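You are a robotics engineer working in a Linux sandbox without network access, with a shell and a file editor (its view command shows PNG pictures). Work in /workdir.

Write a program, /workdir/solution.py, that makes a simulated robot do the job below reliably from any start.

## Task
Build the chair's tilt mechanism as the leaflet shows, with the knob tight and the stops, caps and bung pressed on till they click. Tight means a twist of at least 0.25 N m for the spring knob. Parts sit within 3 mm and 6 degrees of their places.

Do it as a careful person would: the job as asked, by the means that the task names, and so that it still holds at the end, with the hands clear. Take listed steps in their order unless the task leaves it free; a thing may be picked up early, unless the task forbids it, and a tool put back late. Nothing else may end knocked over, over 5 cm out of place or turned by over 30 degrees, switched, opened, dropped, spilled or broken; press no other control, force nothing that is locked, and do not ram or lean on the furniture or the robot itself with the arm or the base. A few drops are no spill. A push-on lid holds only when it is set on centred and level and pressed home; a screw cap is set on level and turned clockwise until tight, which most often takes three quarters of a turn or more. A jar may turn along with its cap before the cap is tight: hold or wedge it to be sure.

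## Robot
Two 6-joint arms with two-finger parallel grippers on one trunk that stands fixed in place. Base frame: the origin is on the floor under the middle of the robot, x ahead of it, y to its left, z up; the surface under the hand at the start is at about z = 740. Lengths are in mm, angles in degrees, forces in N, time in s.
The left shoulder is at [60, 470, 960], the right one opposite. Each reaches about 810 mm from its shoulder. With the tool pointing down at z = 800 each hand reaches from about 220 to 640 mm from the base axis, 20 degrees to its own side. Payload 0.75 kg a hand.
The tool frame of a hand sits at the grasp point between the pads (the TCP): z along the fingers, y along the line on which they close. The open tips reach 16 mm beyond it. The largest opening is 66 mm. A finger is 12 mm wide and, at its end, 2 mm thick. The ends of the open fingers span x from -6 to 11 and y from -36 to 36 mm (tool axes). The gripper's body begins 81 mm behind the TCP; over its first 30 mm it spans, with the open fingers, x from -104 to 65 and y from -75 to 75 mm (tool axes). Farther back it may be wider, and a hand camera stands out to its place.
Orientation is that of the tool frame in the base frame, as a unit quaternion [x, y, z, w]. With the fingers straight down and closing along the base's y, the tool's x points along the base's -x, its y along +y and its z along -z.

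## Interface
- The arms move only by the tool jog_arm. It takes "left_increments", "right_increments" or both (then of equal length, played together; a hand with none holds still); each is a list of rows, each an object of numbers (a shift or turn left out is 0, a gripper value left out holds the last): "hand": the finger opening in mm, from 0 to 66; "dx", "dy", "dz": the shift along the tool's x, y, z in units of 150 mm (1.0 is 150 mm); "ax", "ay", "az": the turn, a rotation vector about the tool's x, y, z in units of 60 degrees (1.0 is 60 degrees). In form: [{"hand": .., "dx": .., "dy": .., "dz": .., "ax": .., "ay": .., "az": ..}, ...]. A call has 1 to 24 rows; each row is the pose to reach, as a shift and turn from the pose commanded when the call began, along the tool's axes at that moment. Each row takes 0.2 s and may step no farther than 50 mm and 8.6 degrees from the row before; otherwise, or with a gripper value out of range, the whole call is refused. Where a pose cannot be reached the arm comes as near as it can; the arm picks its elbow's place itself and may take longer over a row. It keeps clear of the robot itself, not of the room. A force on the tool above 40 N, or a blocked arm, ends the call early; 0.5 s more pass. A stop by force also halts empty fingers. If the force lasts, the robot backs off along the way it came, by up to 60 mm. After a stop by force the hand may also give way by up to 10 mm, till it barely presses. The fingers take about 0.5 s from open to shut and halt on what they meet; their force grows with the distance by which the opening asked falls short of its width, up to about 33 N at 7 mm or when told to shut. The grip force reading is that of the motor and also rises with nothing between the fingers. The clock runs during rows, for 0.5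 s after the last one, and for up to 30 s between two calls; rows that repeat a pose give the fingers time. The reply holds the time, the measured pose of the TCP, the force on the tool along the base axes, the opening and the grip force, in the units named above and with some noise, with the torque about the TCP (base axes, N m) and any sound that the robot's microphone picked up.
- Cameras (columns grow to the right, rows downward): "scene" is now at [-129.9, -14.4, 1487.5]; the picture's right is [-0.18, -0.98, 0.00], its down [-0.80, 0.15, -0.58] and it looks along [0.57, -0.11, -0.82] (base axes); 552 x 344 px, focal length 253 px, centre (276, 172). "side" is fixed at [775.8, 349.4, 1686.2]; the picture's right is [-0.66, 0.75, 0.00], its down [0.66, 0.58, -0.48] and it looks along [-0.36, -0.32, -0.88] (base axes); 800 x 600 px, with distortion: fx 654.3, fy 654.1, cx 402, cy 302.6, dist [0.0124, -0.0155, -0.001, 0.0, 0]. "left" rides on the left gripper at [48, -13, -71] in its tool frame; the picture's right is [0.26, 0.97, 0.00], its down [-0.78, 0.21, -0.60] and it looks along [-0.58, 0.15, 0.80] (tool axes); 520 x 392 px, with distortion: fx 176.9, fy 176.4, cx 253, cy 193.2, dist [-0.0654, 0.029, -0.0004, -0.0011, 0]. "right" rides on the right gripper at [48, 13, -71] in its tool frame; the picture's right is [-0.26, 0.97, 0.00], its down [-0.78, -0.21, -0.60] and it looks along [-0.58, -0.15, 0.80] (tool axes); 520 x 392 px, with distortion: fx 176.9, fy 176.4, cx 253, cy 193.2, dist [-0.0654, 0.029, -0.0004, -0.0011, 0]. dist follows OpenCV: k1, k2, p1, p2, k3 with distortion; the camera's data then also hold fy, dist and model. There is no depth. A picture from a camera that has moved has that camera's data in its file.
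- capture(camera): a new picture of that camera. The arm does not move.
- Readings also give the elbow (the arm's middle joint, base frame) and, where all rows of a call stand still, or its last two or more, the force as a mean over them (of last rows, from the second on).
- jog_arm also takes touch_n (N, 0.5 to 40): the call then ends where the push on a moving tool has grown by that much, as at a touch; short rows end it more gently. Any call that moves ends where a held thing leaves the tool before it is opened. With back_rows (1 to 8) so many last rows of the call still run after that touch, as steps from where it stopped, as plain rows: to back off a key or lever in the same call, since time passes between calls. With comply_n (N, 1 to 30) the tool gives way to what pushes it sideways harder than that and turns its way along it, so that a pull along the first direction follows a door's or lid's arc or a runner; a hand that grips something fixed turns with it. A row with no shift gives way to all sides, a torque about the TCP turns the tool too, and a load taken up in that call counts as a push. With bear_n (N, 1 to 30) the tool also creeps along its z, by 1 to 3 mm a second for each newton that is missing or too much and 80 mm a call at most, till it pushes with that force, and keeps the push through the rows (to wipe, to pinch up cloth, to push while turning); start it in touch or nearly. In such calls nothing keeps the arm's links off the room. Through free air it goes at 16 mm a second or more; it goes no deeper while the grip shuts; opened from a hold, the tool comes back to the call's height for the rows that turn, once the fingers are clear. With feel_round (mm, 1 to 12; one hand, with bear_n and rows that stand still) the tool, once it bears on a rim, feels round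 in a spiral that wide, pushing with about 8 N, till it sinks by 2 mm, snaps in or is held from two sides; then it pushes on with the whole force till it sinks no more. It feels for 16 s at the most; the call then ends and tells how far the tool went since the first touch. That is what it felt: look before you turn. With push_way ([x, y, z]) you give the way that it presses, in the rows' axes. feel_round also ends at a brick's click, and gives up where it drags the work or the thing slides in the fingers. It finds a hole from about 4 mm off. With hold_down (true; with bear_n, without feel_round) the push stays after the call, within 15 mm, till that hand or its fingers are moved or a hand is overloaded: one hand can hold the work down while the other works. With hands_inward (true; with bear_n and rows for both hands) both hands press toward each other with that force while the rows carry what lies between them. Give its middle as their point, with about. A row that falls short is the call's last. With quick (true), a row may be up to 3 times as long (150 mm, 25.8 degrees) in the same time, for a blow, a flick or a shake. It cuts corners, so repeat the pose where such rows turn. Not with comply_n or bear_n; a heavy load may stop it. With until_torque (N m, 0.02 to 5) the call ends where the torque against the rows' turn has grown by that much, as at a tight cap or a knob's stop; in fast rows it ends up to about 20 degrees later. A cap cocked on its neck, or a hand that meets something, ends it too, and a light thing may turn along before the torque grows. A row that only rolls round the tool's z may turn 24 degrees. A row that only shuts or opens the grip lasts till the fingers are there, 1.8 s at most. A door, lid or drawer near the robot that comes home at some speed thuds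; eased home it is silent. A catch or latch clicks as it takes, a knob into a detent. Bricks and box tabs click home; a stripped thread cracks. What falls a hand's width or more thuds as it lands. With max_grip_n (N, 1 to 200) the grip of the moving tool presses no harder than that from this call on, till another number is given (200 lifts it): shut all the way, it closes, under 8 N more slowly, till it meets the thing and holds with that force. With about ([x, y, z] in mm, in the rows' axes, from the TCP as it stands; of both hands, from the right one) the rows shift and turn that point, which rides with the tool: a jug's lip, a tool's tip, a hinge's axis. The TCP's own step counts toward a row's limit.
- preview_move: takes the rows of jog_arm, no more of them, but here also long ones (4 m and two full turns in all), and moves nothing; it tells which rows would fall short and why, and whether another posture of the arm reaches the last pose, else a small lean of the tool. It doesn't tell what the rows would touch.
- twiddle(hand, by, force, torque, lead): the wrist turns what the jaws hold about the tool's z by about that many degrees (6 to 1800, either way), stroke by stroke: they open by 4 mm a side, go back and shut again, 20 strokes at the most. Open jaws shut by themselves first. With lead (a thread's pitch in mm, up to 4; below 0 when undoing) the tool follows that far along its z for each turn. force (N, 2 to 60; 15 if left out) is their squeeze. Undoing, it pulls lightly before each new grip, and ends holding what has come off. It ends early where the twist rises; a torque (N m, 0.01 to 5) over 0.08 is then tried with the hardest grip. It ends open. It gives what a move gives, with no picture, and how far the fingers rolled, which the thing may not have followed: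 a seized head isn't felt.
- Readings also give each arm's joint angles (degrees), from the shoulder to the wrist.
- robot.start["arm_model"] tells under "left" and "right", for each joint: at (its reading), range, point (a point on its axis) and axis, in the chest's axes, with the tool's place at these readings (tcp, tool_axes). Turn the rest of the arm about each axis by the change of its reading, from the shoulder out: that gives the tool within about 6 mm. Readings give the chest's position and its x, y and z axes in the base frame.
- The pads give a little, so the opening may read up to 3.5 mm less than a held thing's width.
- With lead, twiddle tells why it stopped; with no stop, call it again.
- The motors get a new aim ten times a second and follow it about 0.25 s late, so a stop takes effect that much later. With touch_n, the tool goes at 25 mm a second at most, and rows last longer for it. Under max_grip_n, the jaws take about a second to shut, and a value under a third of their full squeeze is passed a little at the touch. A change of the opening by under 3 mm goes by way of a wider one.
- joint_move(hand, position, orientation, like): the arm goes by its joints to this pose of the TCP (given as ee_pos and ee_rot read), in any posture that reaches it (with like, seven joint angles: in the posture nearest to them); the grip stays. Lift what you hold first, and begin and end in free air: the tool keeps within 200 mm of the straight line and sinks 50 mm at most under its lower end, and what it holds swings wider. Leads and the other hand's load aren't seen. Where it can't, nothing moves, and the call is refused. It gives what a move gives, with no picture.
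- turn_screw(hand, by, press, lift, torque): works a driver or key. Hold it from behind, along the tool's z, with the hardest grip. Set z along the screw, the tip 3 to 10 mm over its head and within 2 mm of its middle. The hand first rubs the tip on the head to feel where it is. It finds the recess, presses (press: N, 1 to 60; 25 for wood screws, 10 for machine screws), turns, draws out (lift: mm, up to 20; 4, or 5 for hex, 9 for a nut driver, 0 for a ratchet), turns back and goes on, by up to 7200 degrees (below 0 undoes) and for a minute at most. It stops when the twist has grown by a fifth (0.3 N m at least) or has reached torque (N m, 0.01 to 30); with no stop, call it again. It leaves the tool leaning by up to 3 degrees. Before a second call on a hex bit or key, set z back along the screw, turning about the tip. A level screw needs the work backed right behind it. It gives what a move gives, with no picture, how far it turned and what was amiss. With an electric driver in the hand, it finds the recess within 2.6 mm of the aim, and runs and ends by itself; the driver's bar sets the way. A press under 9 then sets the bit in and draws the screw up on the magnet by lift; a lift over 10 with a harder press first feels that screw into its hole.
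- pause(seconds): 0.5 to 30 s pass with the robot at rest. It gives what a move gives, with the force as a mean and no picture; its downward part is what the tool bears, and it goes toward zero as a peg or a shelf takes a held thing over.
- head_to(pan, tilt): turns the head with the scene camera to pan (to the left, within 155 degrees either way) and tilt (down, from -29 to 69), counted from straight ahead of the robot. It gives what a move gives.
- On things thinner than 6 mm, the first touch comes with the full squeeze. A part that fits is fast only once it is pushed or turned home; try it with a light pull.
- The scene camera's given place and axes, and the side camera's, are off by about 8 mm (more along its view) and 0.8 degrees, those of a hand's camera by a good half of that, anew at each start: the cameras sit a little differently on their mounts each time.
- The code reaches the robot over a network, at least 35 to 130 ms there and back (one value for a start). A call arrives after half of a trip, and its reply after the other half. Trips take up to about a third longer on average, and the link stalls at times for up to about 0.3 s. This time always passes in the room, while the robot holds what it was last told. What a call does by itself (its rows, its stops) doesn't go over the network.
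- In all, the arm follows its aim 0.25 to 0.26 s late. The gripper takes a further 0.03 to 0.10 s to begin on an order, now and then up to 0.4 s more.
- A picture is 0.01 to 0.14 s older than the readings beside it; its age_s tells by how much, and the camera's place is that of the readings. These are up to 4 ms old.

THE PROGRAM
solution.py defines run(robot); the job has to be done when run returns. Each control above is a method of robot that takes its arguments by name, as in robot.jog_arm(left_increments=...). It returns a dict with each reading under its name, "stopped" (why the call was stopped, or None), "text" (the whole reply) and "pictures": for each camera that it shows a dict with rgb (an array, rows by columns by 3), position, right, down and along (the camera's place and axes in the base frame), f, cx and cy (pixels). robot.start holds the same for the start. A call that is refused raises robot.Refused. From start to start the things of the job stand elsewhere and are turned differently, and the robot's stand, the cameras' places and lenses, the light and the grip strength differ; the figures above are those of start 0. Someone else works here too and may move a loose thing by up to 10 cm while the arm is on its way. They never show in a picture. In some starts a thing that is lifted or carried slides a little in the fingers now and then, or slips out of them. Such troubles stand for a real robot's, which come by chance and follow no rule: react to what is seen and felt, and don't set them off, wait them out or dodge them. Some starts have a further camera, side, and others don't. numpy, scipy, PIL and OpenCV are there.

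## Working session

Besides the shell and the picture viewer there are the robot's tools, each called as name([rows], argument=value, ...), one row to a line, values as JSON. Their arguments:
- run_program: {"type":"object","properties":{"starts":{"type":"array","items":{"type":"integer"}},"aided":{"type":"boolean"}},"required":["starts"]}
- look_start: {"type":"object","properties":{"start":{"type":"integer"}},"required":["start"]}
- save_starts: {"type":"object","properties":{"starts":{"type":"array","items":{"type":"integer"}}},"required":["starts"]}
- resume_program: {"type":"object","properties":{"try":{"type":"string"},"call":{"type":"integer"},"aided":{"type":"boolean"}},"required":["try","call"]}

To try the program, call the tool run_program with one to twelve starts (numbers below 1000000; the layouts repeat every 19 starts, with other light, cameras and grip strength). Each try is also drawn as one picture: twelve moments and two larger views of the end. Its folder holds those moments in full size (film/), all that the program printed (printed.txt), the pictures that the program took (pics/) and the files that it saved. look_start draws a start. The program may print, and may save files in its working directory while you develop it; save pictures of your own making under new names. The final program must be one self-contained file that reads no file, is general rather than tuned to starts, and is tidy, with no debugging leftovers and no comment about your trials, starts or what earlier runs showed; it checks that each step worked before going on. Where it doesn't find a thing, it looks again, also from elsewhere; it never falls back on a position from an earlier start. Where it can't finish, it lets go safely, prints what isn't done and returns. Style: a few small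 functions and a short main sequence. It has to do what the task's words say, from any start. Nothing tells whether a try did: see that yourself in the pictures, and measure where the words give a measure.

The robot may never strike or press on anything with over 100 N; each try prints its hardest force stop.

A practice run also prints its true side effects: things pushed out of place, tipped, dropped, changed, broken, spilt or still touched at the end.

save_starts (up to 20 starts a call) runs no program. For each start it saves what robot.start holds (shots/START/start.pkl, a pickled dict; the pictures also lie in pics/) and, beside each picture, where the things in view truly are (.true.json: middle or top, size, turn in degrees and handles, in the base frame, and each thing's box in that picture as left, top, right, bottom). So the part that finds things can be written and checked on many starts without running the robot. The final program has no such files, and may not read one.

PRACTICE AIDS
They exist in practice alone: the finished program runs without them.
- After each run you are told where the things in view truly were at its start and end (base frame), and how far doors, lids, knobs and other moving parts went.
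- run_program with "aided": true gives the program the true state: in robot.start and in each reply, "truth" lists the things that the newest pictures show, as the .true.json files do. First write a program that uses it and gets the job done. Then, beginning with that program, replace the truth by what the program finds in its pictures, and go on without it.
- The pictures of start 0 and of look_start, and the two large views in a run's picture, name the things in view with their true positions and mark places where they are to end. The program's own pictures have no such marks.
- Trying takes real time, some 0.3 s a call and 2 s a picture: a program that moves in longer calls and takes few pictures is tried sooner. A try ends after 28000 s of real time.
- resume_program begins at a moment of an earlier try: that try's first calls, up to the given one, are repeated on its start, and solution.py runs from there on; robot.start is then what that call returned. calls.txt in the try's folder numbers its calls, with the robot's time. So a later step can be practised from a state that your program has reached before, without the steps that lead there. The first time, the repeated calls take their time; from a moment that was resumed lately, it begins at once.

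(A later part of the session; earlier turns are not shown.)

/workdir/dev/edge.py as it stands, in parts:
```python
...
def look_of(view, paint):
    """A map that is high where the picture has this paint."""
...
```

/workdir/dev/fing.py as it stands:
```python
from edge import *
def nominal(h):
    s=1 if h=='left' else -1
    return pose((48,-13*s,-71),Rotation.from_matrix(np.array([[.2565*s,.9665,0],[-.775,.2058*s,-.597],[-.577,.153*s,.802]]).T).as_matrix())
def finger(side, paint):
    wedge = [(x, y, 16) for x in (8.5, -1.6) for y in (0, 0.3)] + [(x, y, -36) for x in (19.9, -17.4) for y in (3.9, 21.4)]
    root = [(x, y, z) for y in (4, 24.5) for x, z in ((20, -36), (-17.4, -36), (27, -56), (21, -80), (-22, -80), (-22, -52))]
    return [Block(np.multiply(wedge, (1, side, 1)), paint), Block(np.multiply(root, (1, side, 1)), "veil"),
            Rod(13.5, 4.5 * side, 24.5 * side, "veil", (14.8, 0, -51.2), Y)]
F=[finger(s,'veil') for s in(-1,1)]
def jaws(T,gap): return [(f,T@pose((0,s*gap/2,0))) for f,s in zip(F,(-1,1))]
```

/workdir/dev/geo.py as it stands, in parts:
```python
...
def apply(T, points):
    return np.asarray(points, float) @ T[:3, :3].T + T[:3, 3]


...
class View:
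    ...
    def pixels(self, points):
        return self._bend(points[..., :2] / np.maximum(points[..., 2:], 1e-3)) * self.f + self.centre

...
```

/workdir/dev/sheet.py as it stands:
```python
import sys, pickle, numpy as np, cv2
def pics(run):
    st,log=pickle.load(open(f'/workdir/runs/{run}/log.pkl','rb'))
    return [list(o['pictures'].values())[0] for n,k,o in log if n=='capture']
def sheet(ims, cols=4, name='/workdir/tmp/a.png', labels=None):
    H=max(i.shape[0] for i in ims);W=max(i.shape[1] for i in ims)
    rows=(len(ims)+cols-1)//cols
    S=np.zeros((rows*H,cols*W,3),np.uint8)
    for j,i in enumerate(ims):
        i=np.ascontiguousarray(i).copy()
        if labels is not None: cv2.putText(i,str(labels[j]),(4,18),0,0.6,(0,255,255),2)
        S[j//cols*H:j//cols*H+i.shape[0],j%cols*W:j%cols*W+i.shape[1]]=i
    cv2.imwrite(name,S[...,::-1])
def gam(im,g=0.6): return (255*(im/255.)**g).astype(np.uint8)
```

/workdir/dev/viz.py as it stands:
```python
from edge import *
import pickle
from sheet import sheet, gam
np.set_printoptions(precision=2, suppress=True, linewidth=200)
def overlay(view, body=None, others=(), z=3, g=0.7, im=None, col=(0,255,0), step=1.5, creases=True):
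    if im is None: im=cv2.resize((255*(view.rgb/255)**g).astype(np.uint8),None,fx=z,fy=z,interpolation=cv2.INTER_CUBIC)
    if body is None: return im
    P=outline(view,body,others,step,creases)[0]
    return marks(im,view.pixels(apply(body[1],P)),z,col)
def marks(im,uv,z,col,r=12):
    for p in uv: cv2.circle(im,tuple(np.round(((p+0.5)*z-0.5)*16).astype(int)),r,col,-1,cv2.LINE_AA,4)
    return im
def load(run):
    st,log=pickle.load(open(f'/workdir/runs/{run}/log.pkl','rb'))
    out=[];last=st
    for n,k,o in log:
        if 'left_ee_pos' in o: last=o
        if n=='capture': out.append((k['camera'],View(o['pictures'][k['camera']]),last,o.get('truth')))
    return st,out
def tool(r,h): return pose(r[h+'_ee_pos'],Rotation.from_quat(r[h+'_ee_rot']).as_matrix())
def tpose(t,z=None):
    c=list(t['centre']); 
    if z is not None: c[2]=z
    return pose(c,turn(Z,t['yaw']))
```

View /workdir/tmp/a.png

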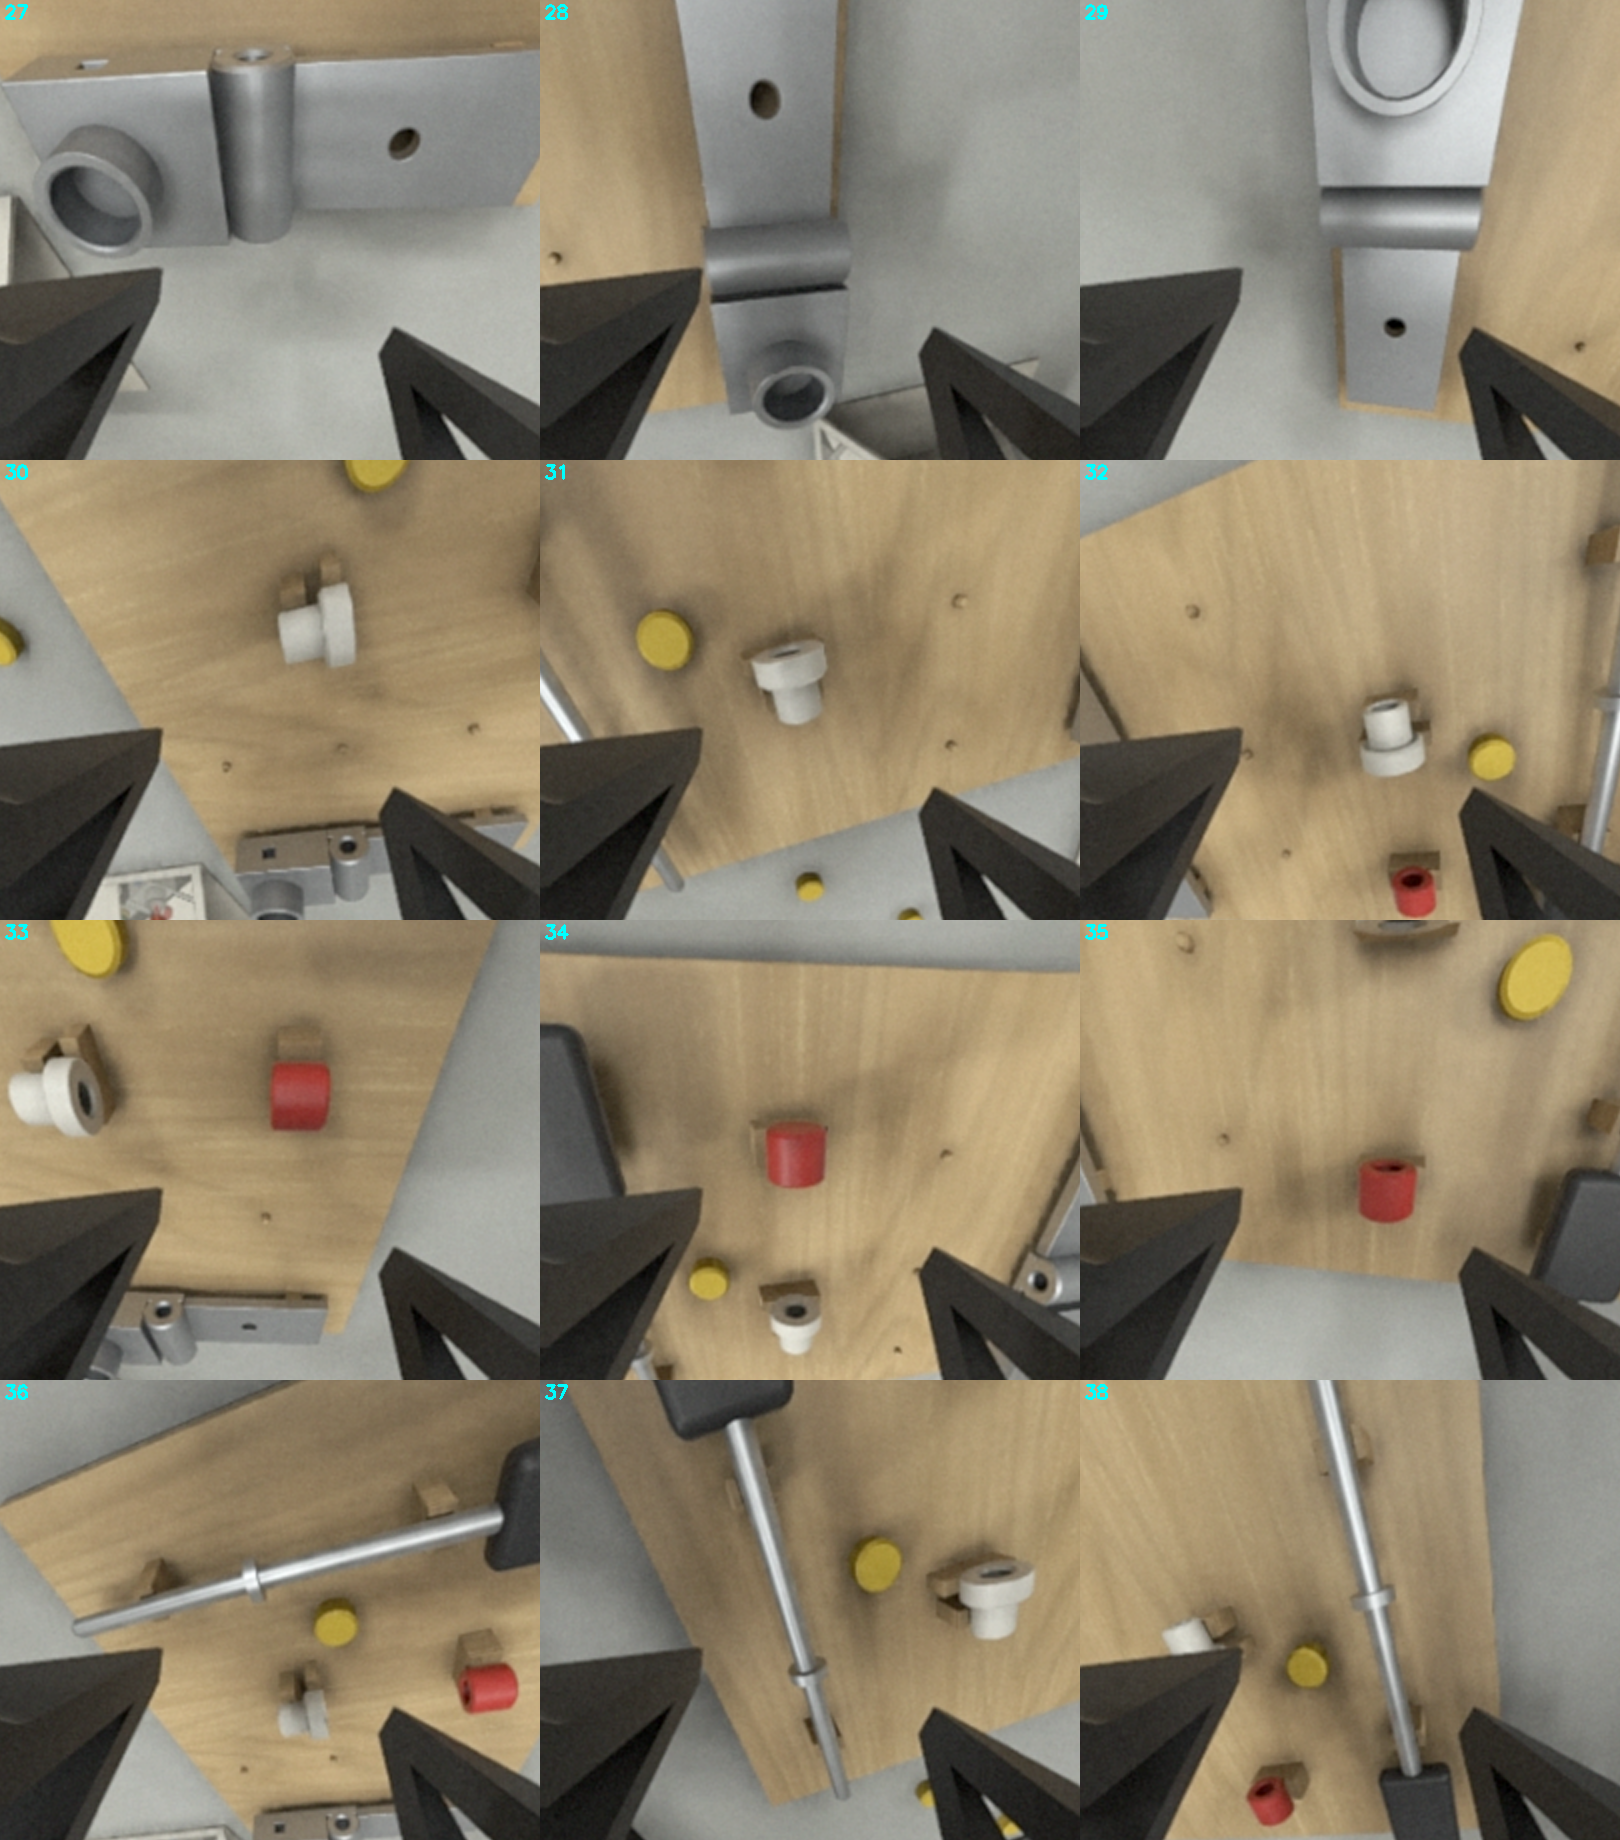

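View /workdir/tmp/b.png

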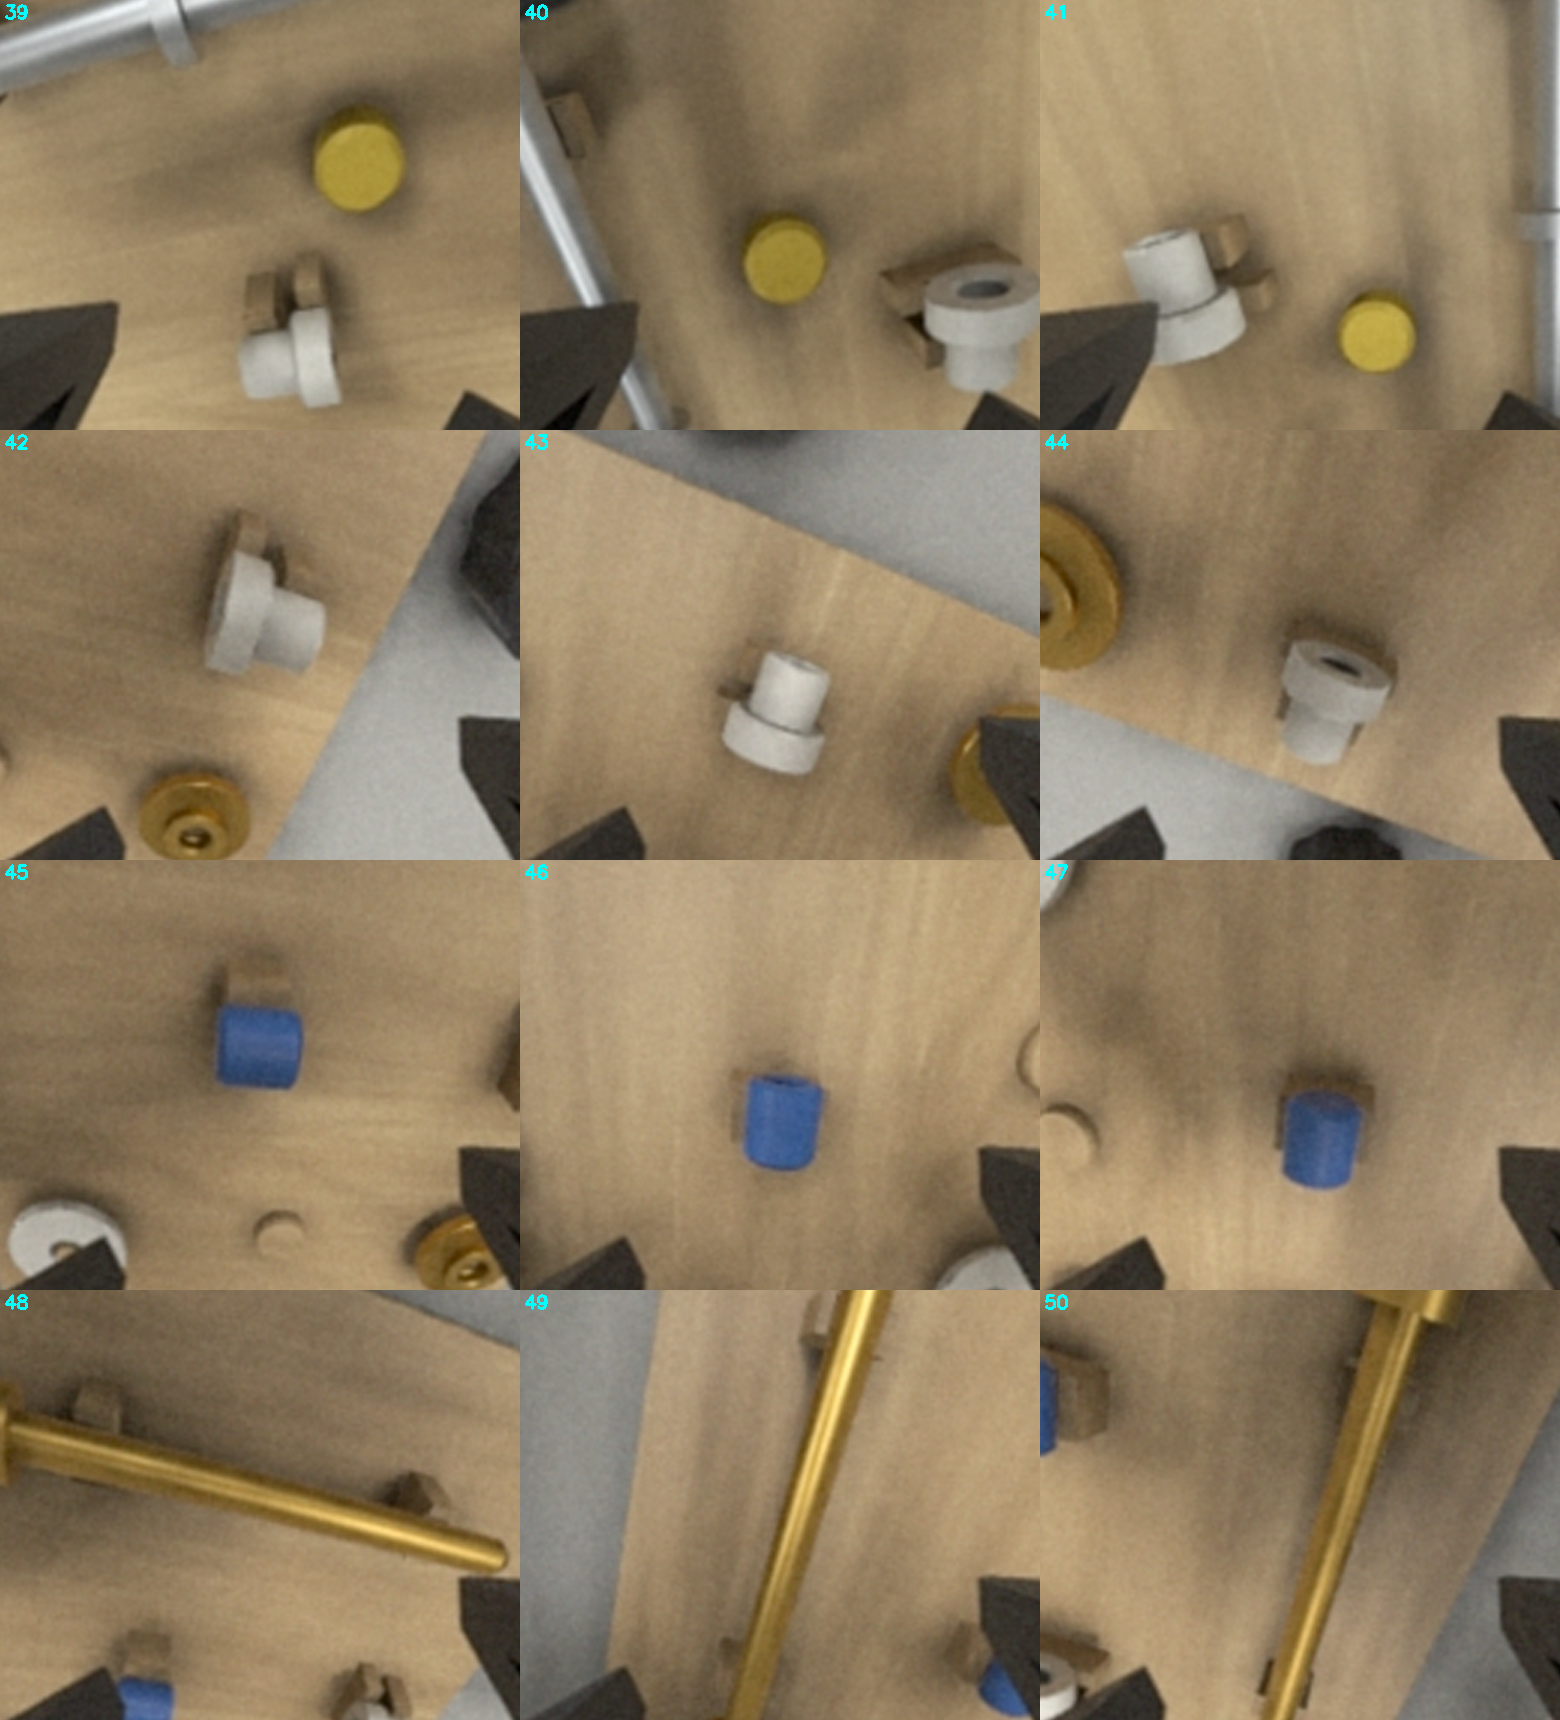

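View /workdir/tmp/c.png

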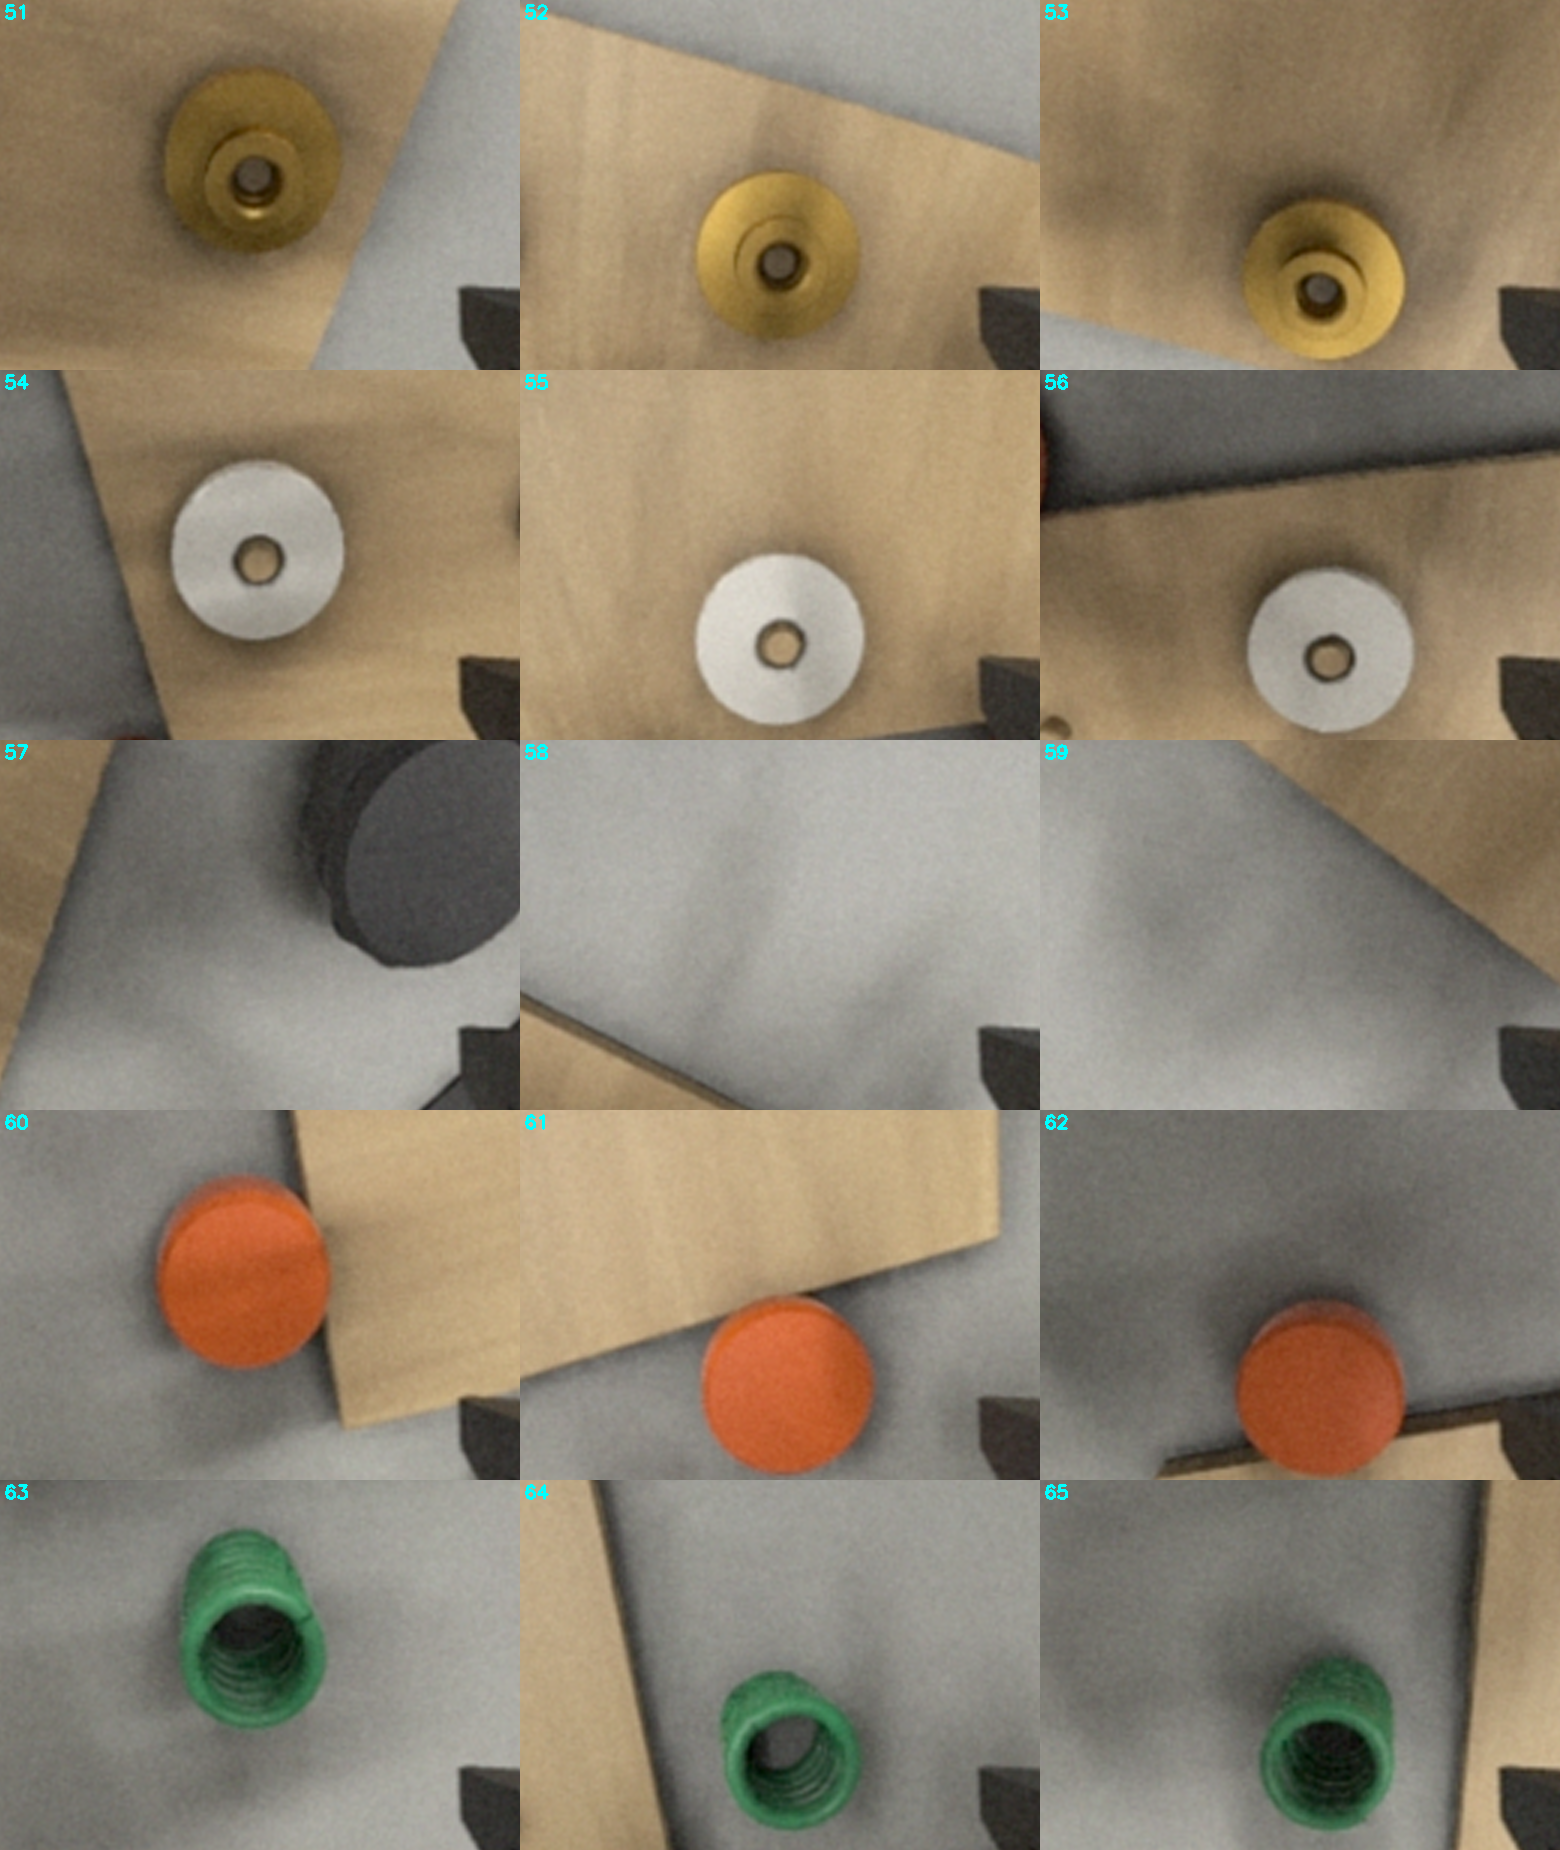

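```bash
cd /workdir; ls tmp | head -50; cd dev; python - <<'E'
from viz import *
st,V=load('002_start0')
print(len(V))
sheet([v[1].rgb.astype(np.uint8) for v in V],4,'/workdir/tmp/a.png',list(range(len(V))))
E
```

```text
a.png
b.png
c.png
side0.png
side12.png
side18.png
side6.png
truth.py
15
```

View /workdir/tmp/a.png

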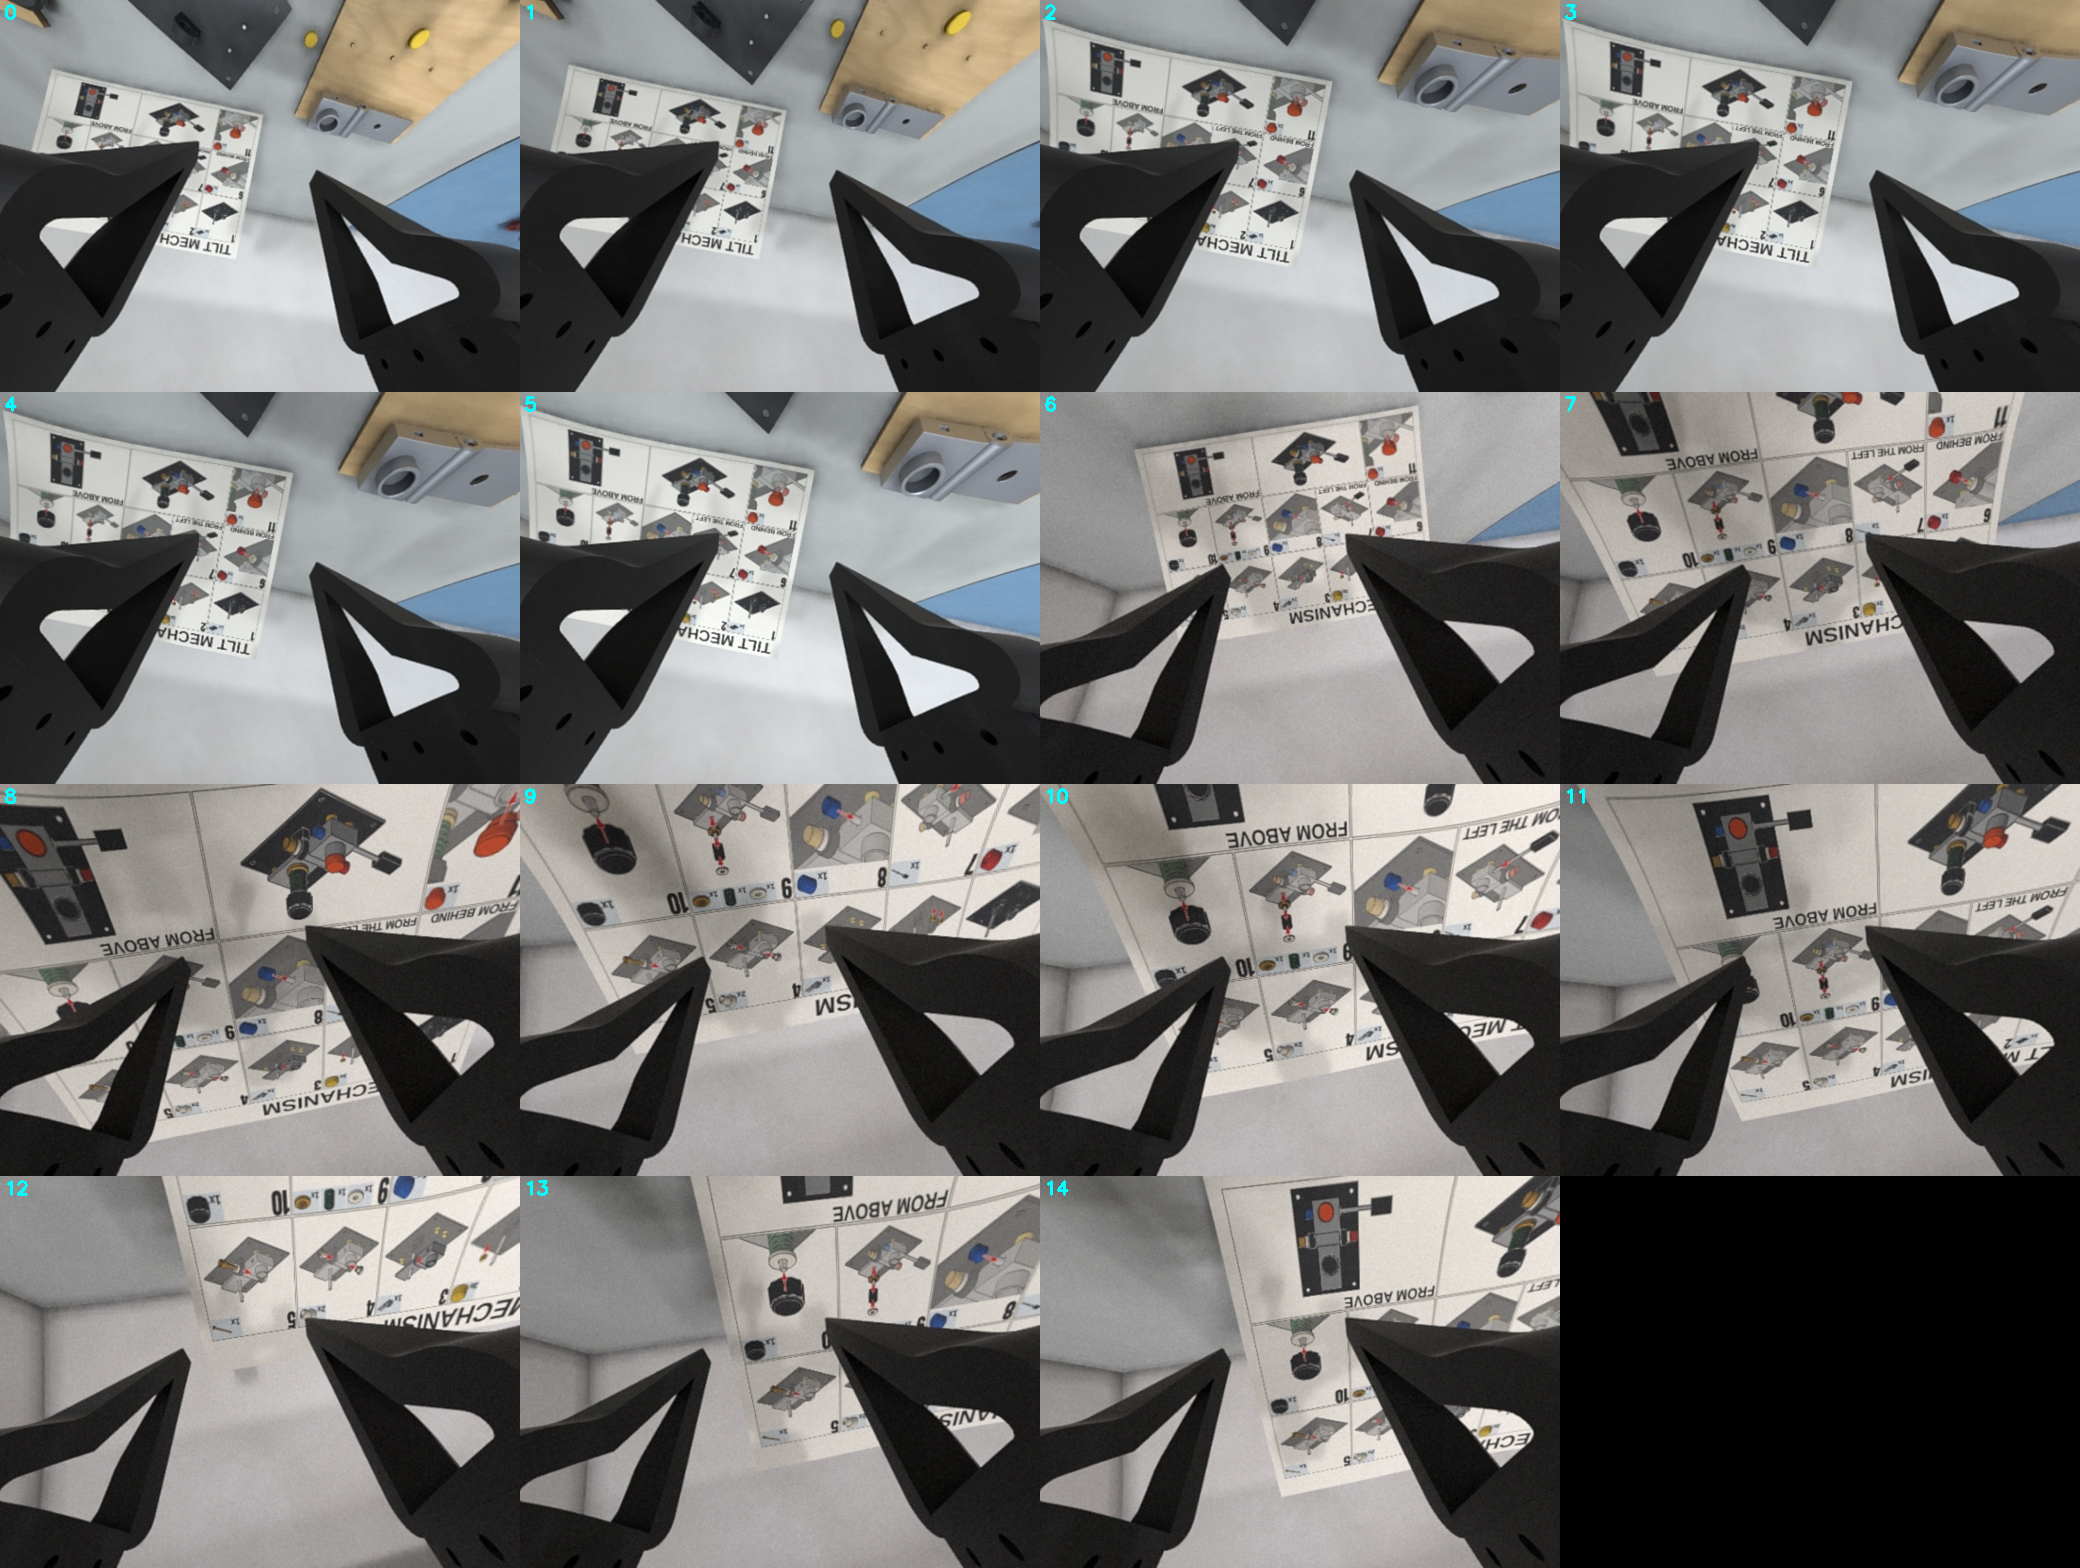

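```bash
cd /workdir/dev; cat > t14.py <<'E'
from bundle import *
M=pickle.load(open('mounts.pkl','rb'));st,V=load('003_start15');CAM=pickle.load(open('cam15.pkl','rb'))
for t in st['truth']: print(t['name'],t['centre'],t['size'] if 'size' in t else '',t['yaw'],t['tilt'],t['foot_top_z'])
# colours at known centres
for name,idx in (('tilt stop',(39,40,41)),('pin cap',(33,34,35)),('lever cap',(45,46,47)),('pivot pin',(48,49,50)),('spring seat',(51,52,53)),('socket bung',(60,61,62)),('tension spring',(63,64,65)),('pivot bush',(30,31,32,42,43,44)),('thrust washer',(54,55,56))):
    for i in idx:
        v=V[i][1];look_of(v,'');L=v.maps['rgb']
        c=min([t for t in st['truth'] if t['name']==name],key=lambda t:np.linalg.norm(CAM[i][:2,3]-t['centre'][:2]))['centre']
        c=np.array(c,float)
        if name in('spring seat','thrust washer','tension spring'): c=c+[13,0,0]
        uv=v.pixels(apply(inv(CAM[i]),c)).round().astype(int)
        p=np.median(L[uv[1]-2:uv[1]+3,uv[0]-2:uv[0]+3].reshape(-1,3),0)
        w=np.median(L[uv[1]-60:uv[1]-50,uv[0]-2:uv[0]+3].reshape(-1,3),0)
        print(name,i,uv,(p-p[1])[[0,2]],p[1].round(2),'around',(w-w[1])[[0,2]],w[1].round(2))
E
python t14.py
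```

```text
cheek plate [410.0, -15.0, 786.0] [150.0, 220.0, 92.0] -90.0 0 [740.0, 832.0]
socket rocker [549.0, 329.0, 785.0] [60.0, 186.0, 50.0] -1.0 0 [760.0, 810.0]
pivot bush [379.0, 311.0, 776.0] [23.0, 23.0, 22.0] 89.0 91 [764.0, 788.0]
pivot bush [345.0, -263.0, 776.0] [23.0, 23.0, 22.0] 90.0 91 [764.0, 788.0]
pivot pin [270.0, -333.0, 776.0] [19.0, 19.0, 137.0] -25.0 90 [766.0, 786.0]
paddle lever [304.0, 334.0, 776.0] [14.0, 32.0, 198.0] -53.0 90 [769.0, 783.0]
spring seat [420.0, -260.0, 766.0] [37.0, 37.0, 12.0] -90.0 0 [760.0, 772.0]
tension spring [585.0, -368.0, 762.0] [31.0, 31.0, 44.0] 125.0 0 [740.0, 784.0]
thrust washer [420.0, -402.0, 764.0] [36.0, 36.0, 5.0] -90.0 0 [762.0, 767.0]
tilt stop [341.0, 334.0, 758.0] [17.0, 17.0, 12.0] -4.0 0 [752.0, 764.0]
tilt stop [429.0, 98.0, 746.0] [17.0, 17.0, 12.0] 40.0 0 [740.0, 752.0]
tilt stop [361.0, 174.0, 746.0] [17.0, 17.0, 12.0] -120.0 0 [740.0, 752.0]
pin cap [381.0, 394.0, 776.0] [20.0, 20.0, 18.0] 7.0 90 [766.0, 786.0]
lever cap [345.0, -349.0, 776.0] [16.0, 16.0, 18.0] 63.0 90 [768.0, 784.0]
spring knob [312.0, -188.0, 756.0] [47.0, 47.0, 33.0] -89.0 0 [740.0, 773.0]
socket bung [497.0, -452.0, 752.0] [36.0, 36.0, 25.0] 45.0 0 [740.0, 765.0]
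tilt stop 39 [286 100] [ 0.16 -1.02] 4.93 around [ 0.16 -0.27] 4.72
tilt stop 40 [257 127] [ 0.17 -1.  ] 4.81 around [ 0.17 -0.27] 4.76
tilt stop 41 [275 156] [ 0.16 -0.96] 5.08 around [ 0.16 -0.26] 4.96
pin cap 33 [273 106] [ 1.12 -0.08] 3.73 around [ 0.18 -0.26] 4.8
pin cap 34 [259 126] [ 1.08 -0.07] 3.89 around [ 0.17 -0.28] 4.93
pin cap 35 [272 146] [ 1.05 -0.09] 3.83 around [ 0.16 -0.27] 4.97
lever cap 45 [251 106] [-0.32  0.46] 4.37 around [ 0.17 -0.26] 4.73
lever cap 46 [254 132] [-0.45  0.56] 4.38 around [ 0.14 -0.24] 4.99
lever cap 47 [260 136] [-0.27  0.44] 4.34 around [ 0.16 -0.27] 4.72
pivot pin 48 [251 112] [ 0.24 -0.73] 4.8 around [ 0.16 -0.25] 4.59
pivot pin 49 [256 133] [ 0.23 -0.71] 4.83 around [ 0.14 -0.2 ] 4.87
pivot pin 50 [261 137] [ 0.22 -0.71] 4.88 around [ 0.18 -0.29] 4.23
spring seat 51 [246 119] [ 0.27 -0.85] 4.03 around [ 0.2  -0.29] 4.41
spring seat 52 [269 135] [ 0.24 -0.72] 4.62 around [ 0.16 -0.25] 4.96
spring seat 53 [243 134] [ 0.25 -0.72] 4.45 around [ 0.18 -0.29] 4.6
socket bung 60 [245  96] [ 0.84 -0.76] 4.3 around [-0. -0.] 4.83
socket bung 61 [254 135] [ 0.8  -0.59] 4.49 around [ 0.14 -0.25] 5.1
socket bung 62 [261 132] [ 0.84 -0.62] 4.09 around [ 0.03 -0.01] 4.44
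tension spring 63 [249 109] [-0.55 -0.28] 4.02 around [-0.01  0.  ] 4.79
tension spring 64 [270 131] [-0.73 -0.38] 4.14 around [-0. -0.] 4.94
tension spring 65 [248 128] [-0.65 -0.35] 4.52 around [ 0.   -0.01] 4.64
pivot bush 30 [282 100] [ 0.01 -0.02] 5.08 around [ 0.17 -0.27] 4.73
pivot bush 31 [255 121] [ 0.01 -0.02] 5.09 around [ 0.16 -0.28] 4.9
pivot bush 32 [275 148] [ 0.02 -0.02] 5.18 around [ 0.15 -0.26] 5.03
pivot bush 42 [255 108] [ 0.02 -0.03] 4.89 around [ 0.17 -0.25] 4.78
pivot bush 43 [253 137] [ 0.01 -0.01] 5.21 around [ 0.15 -0.23] 4.89
pivot bush 44 [263 136] [ 0.03 -0.03] 4.97 around [ 0.19 -0.29] 4.54
thrust washer 54 [253 123] [ 0.   -0.03] 4.97 around [ 0.17 -0.27] 4.51
thrust washer 55 [272 133] [ 0.   -0.01] 5.17 around [ 0.16 -0.26] 4.98
thrust washer 56 [245 137] [ 0.02 -0.03] 5.01 around [ 0.15 -0.22] 4.2
```

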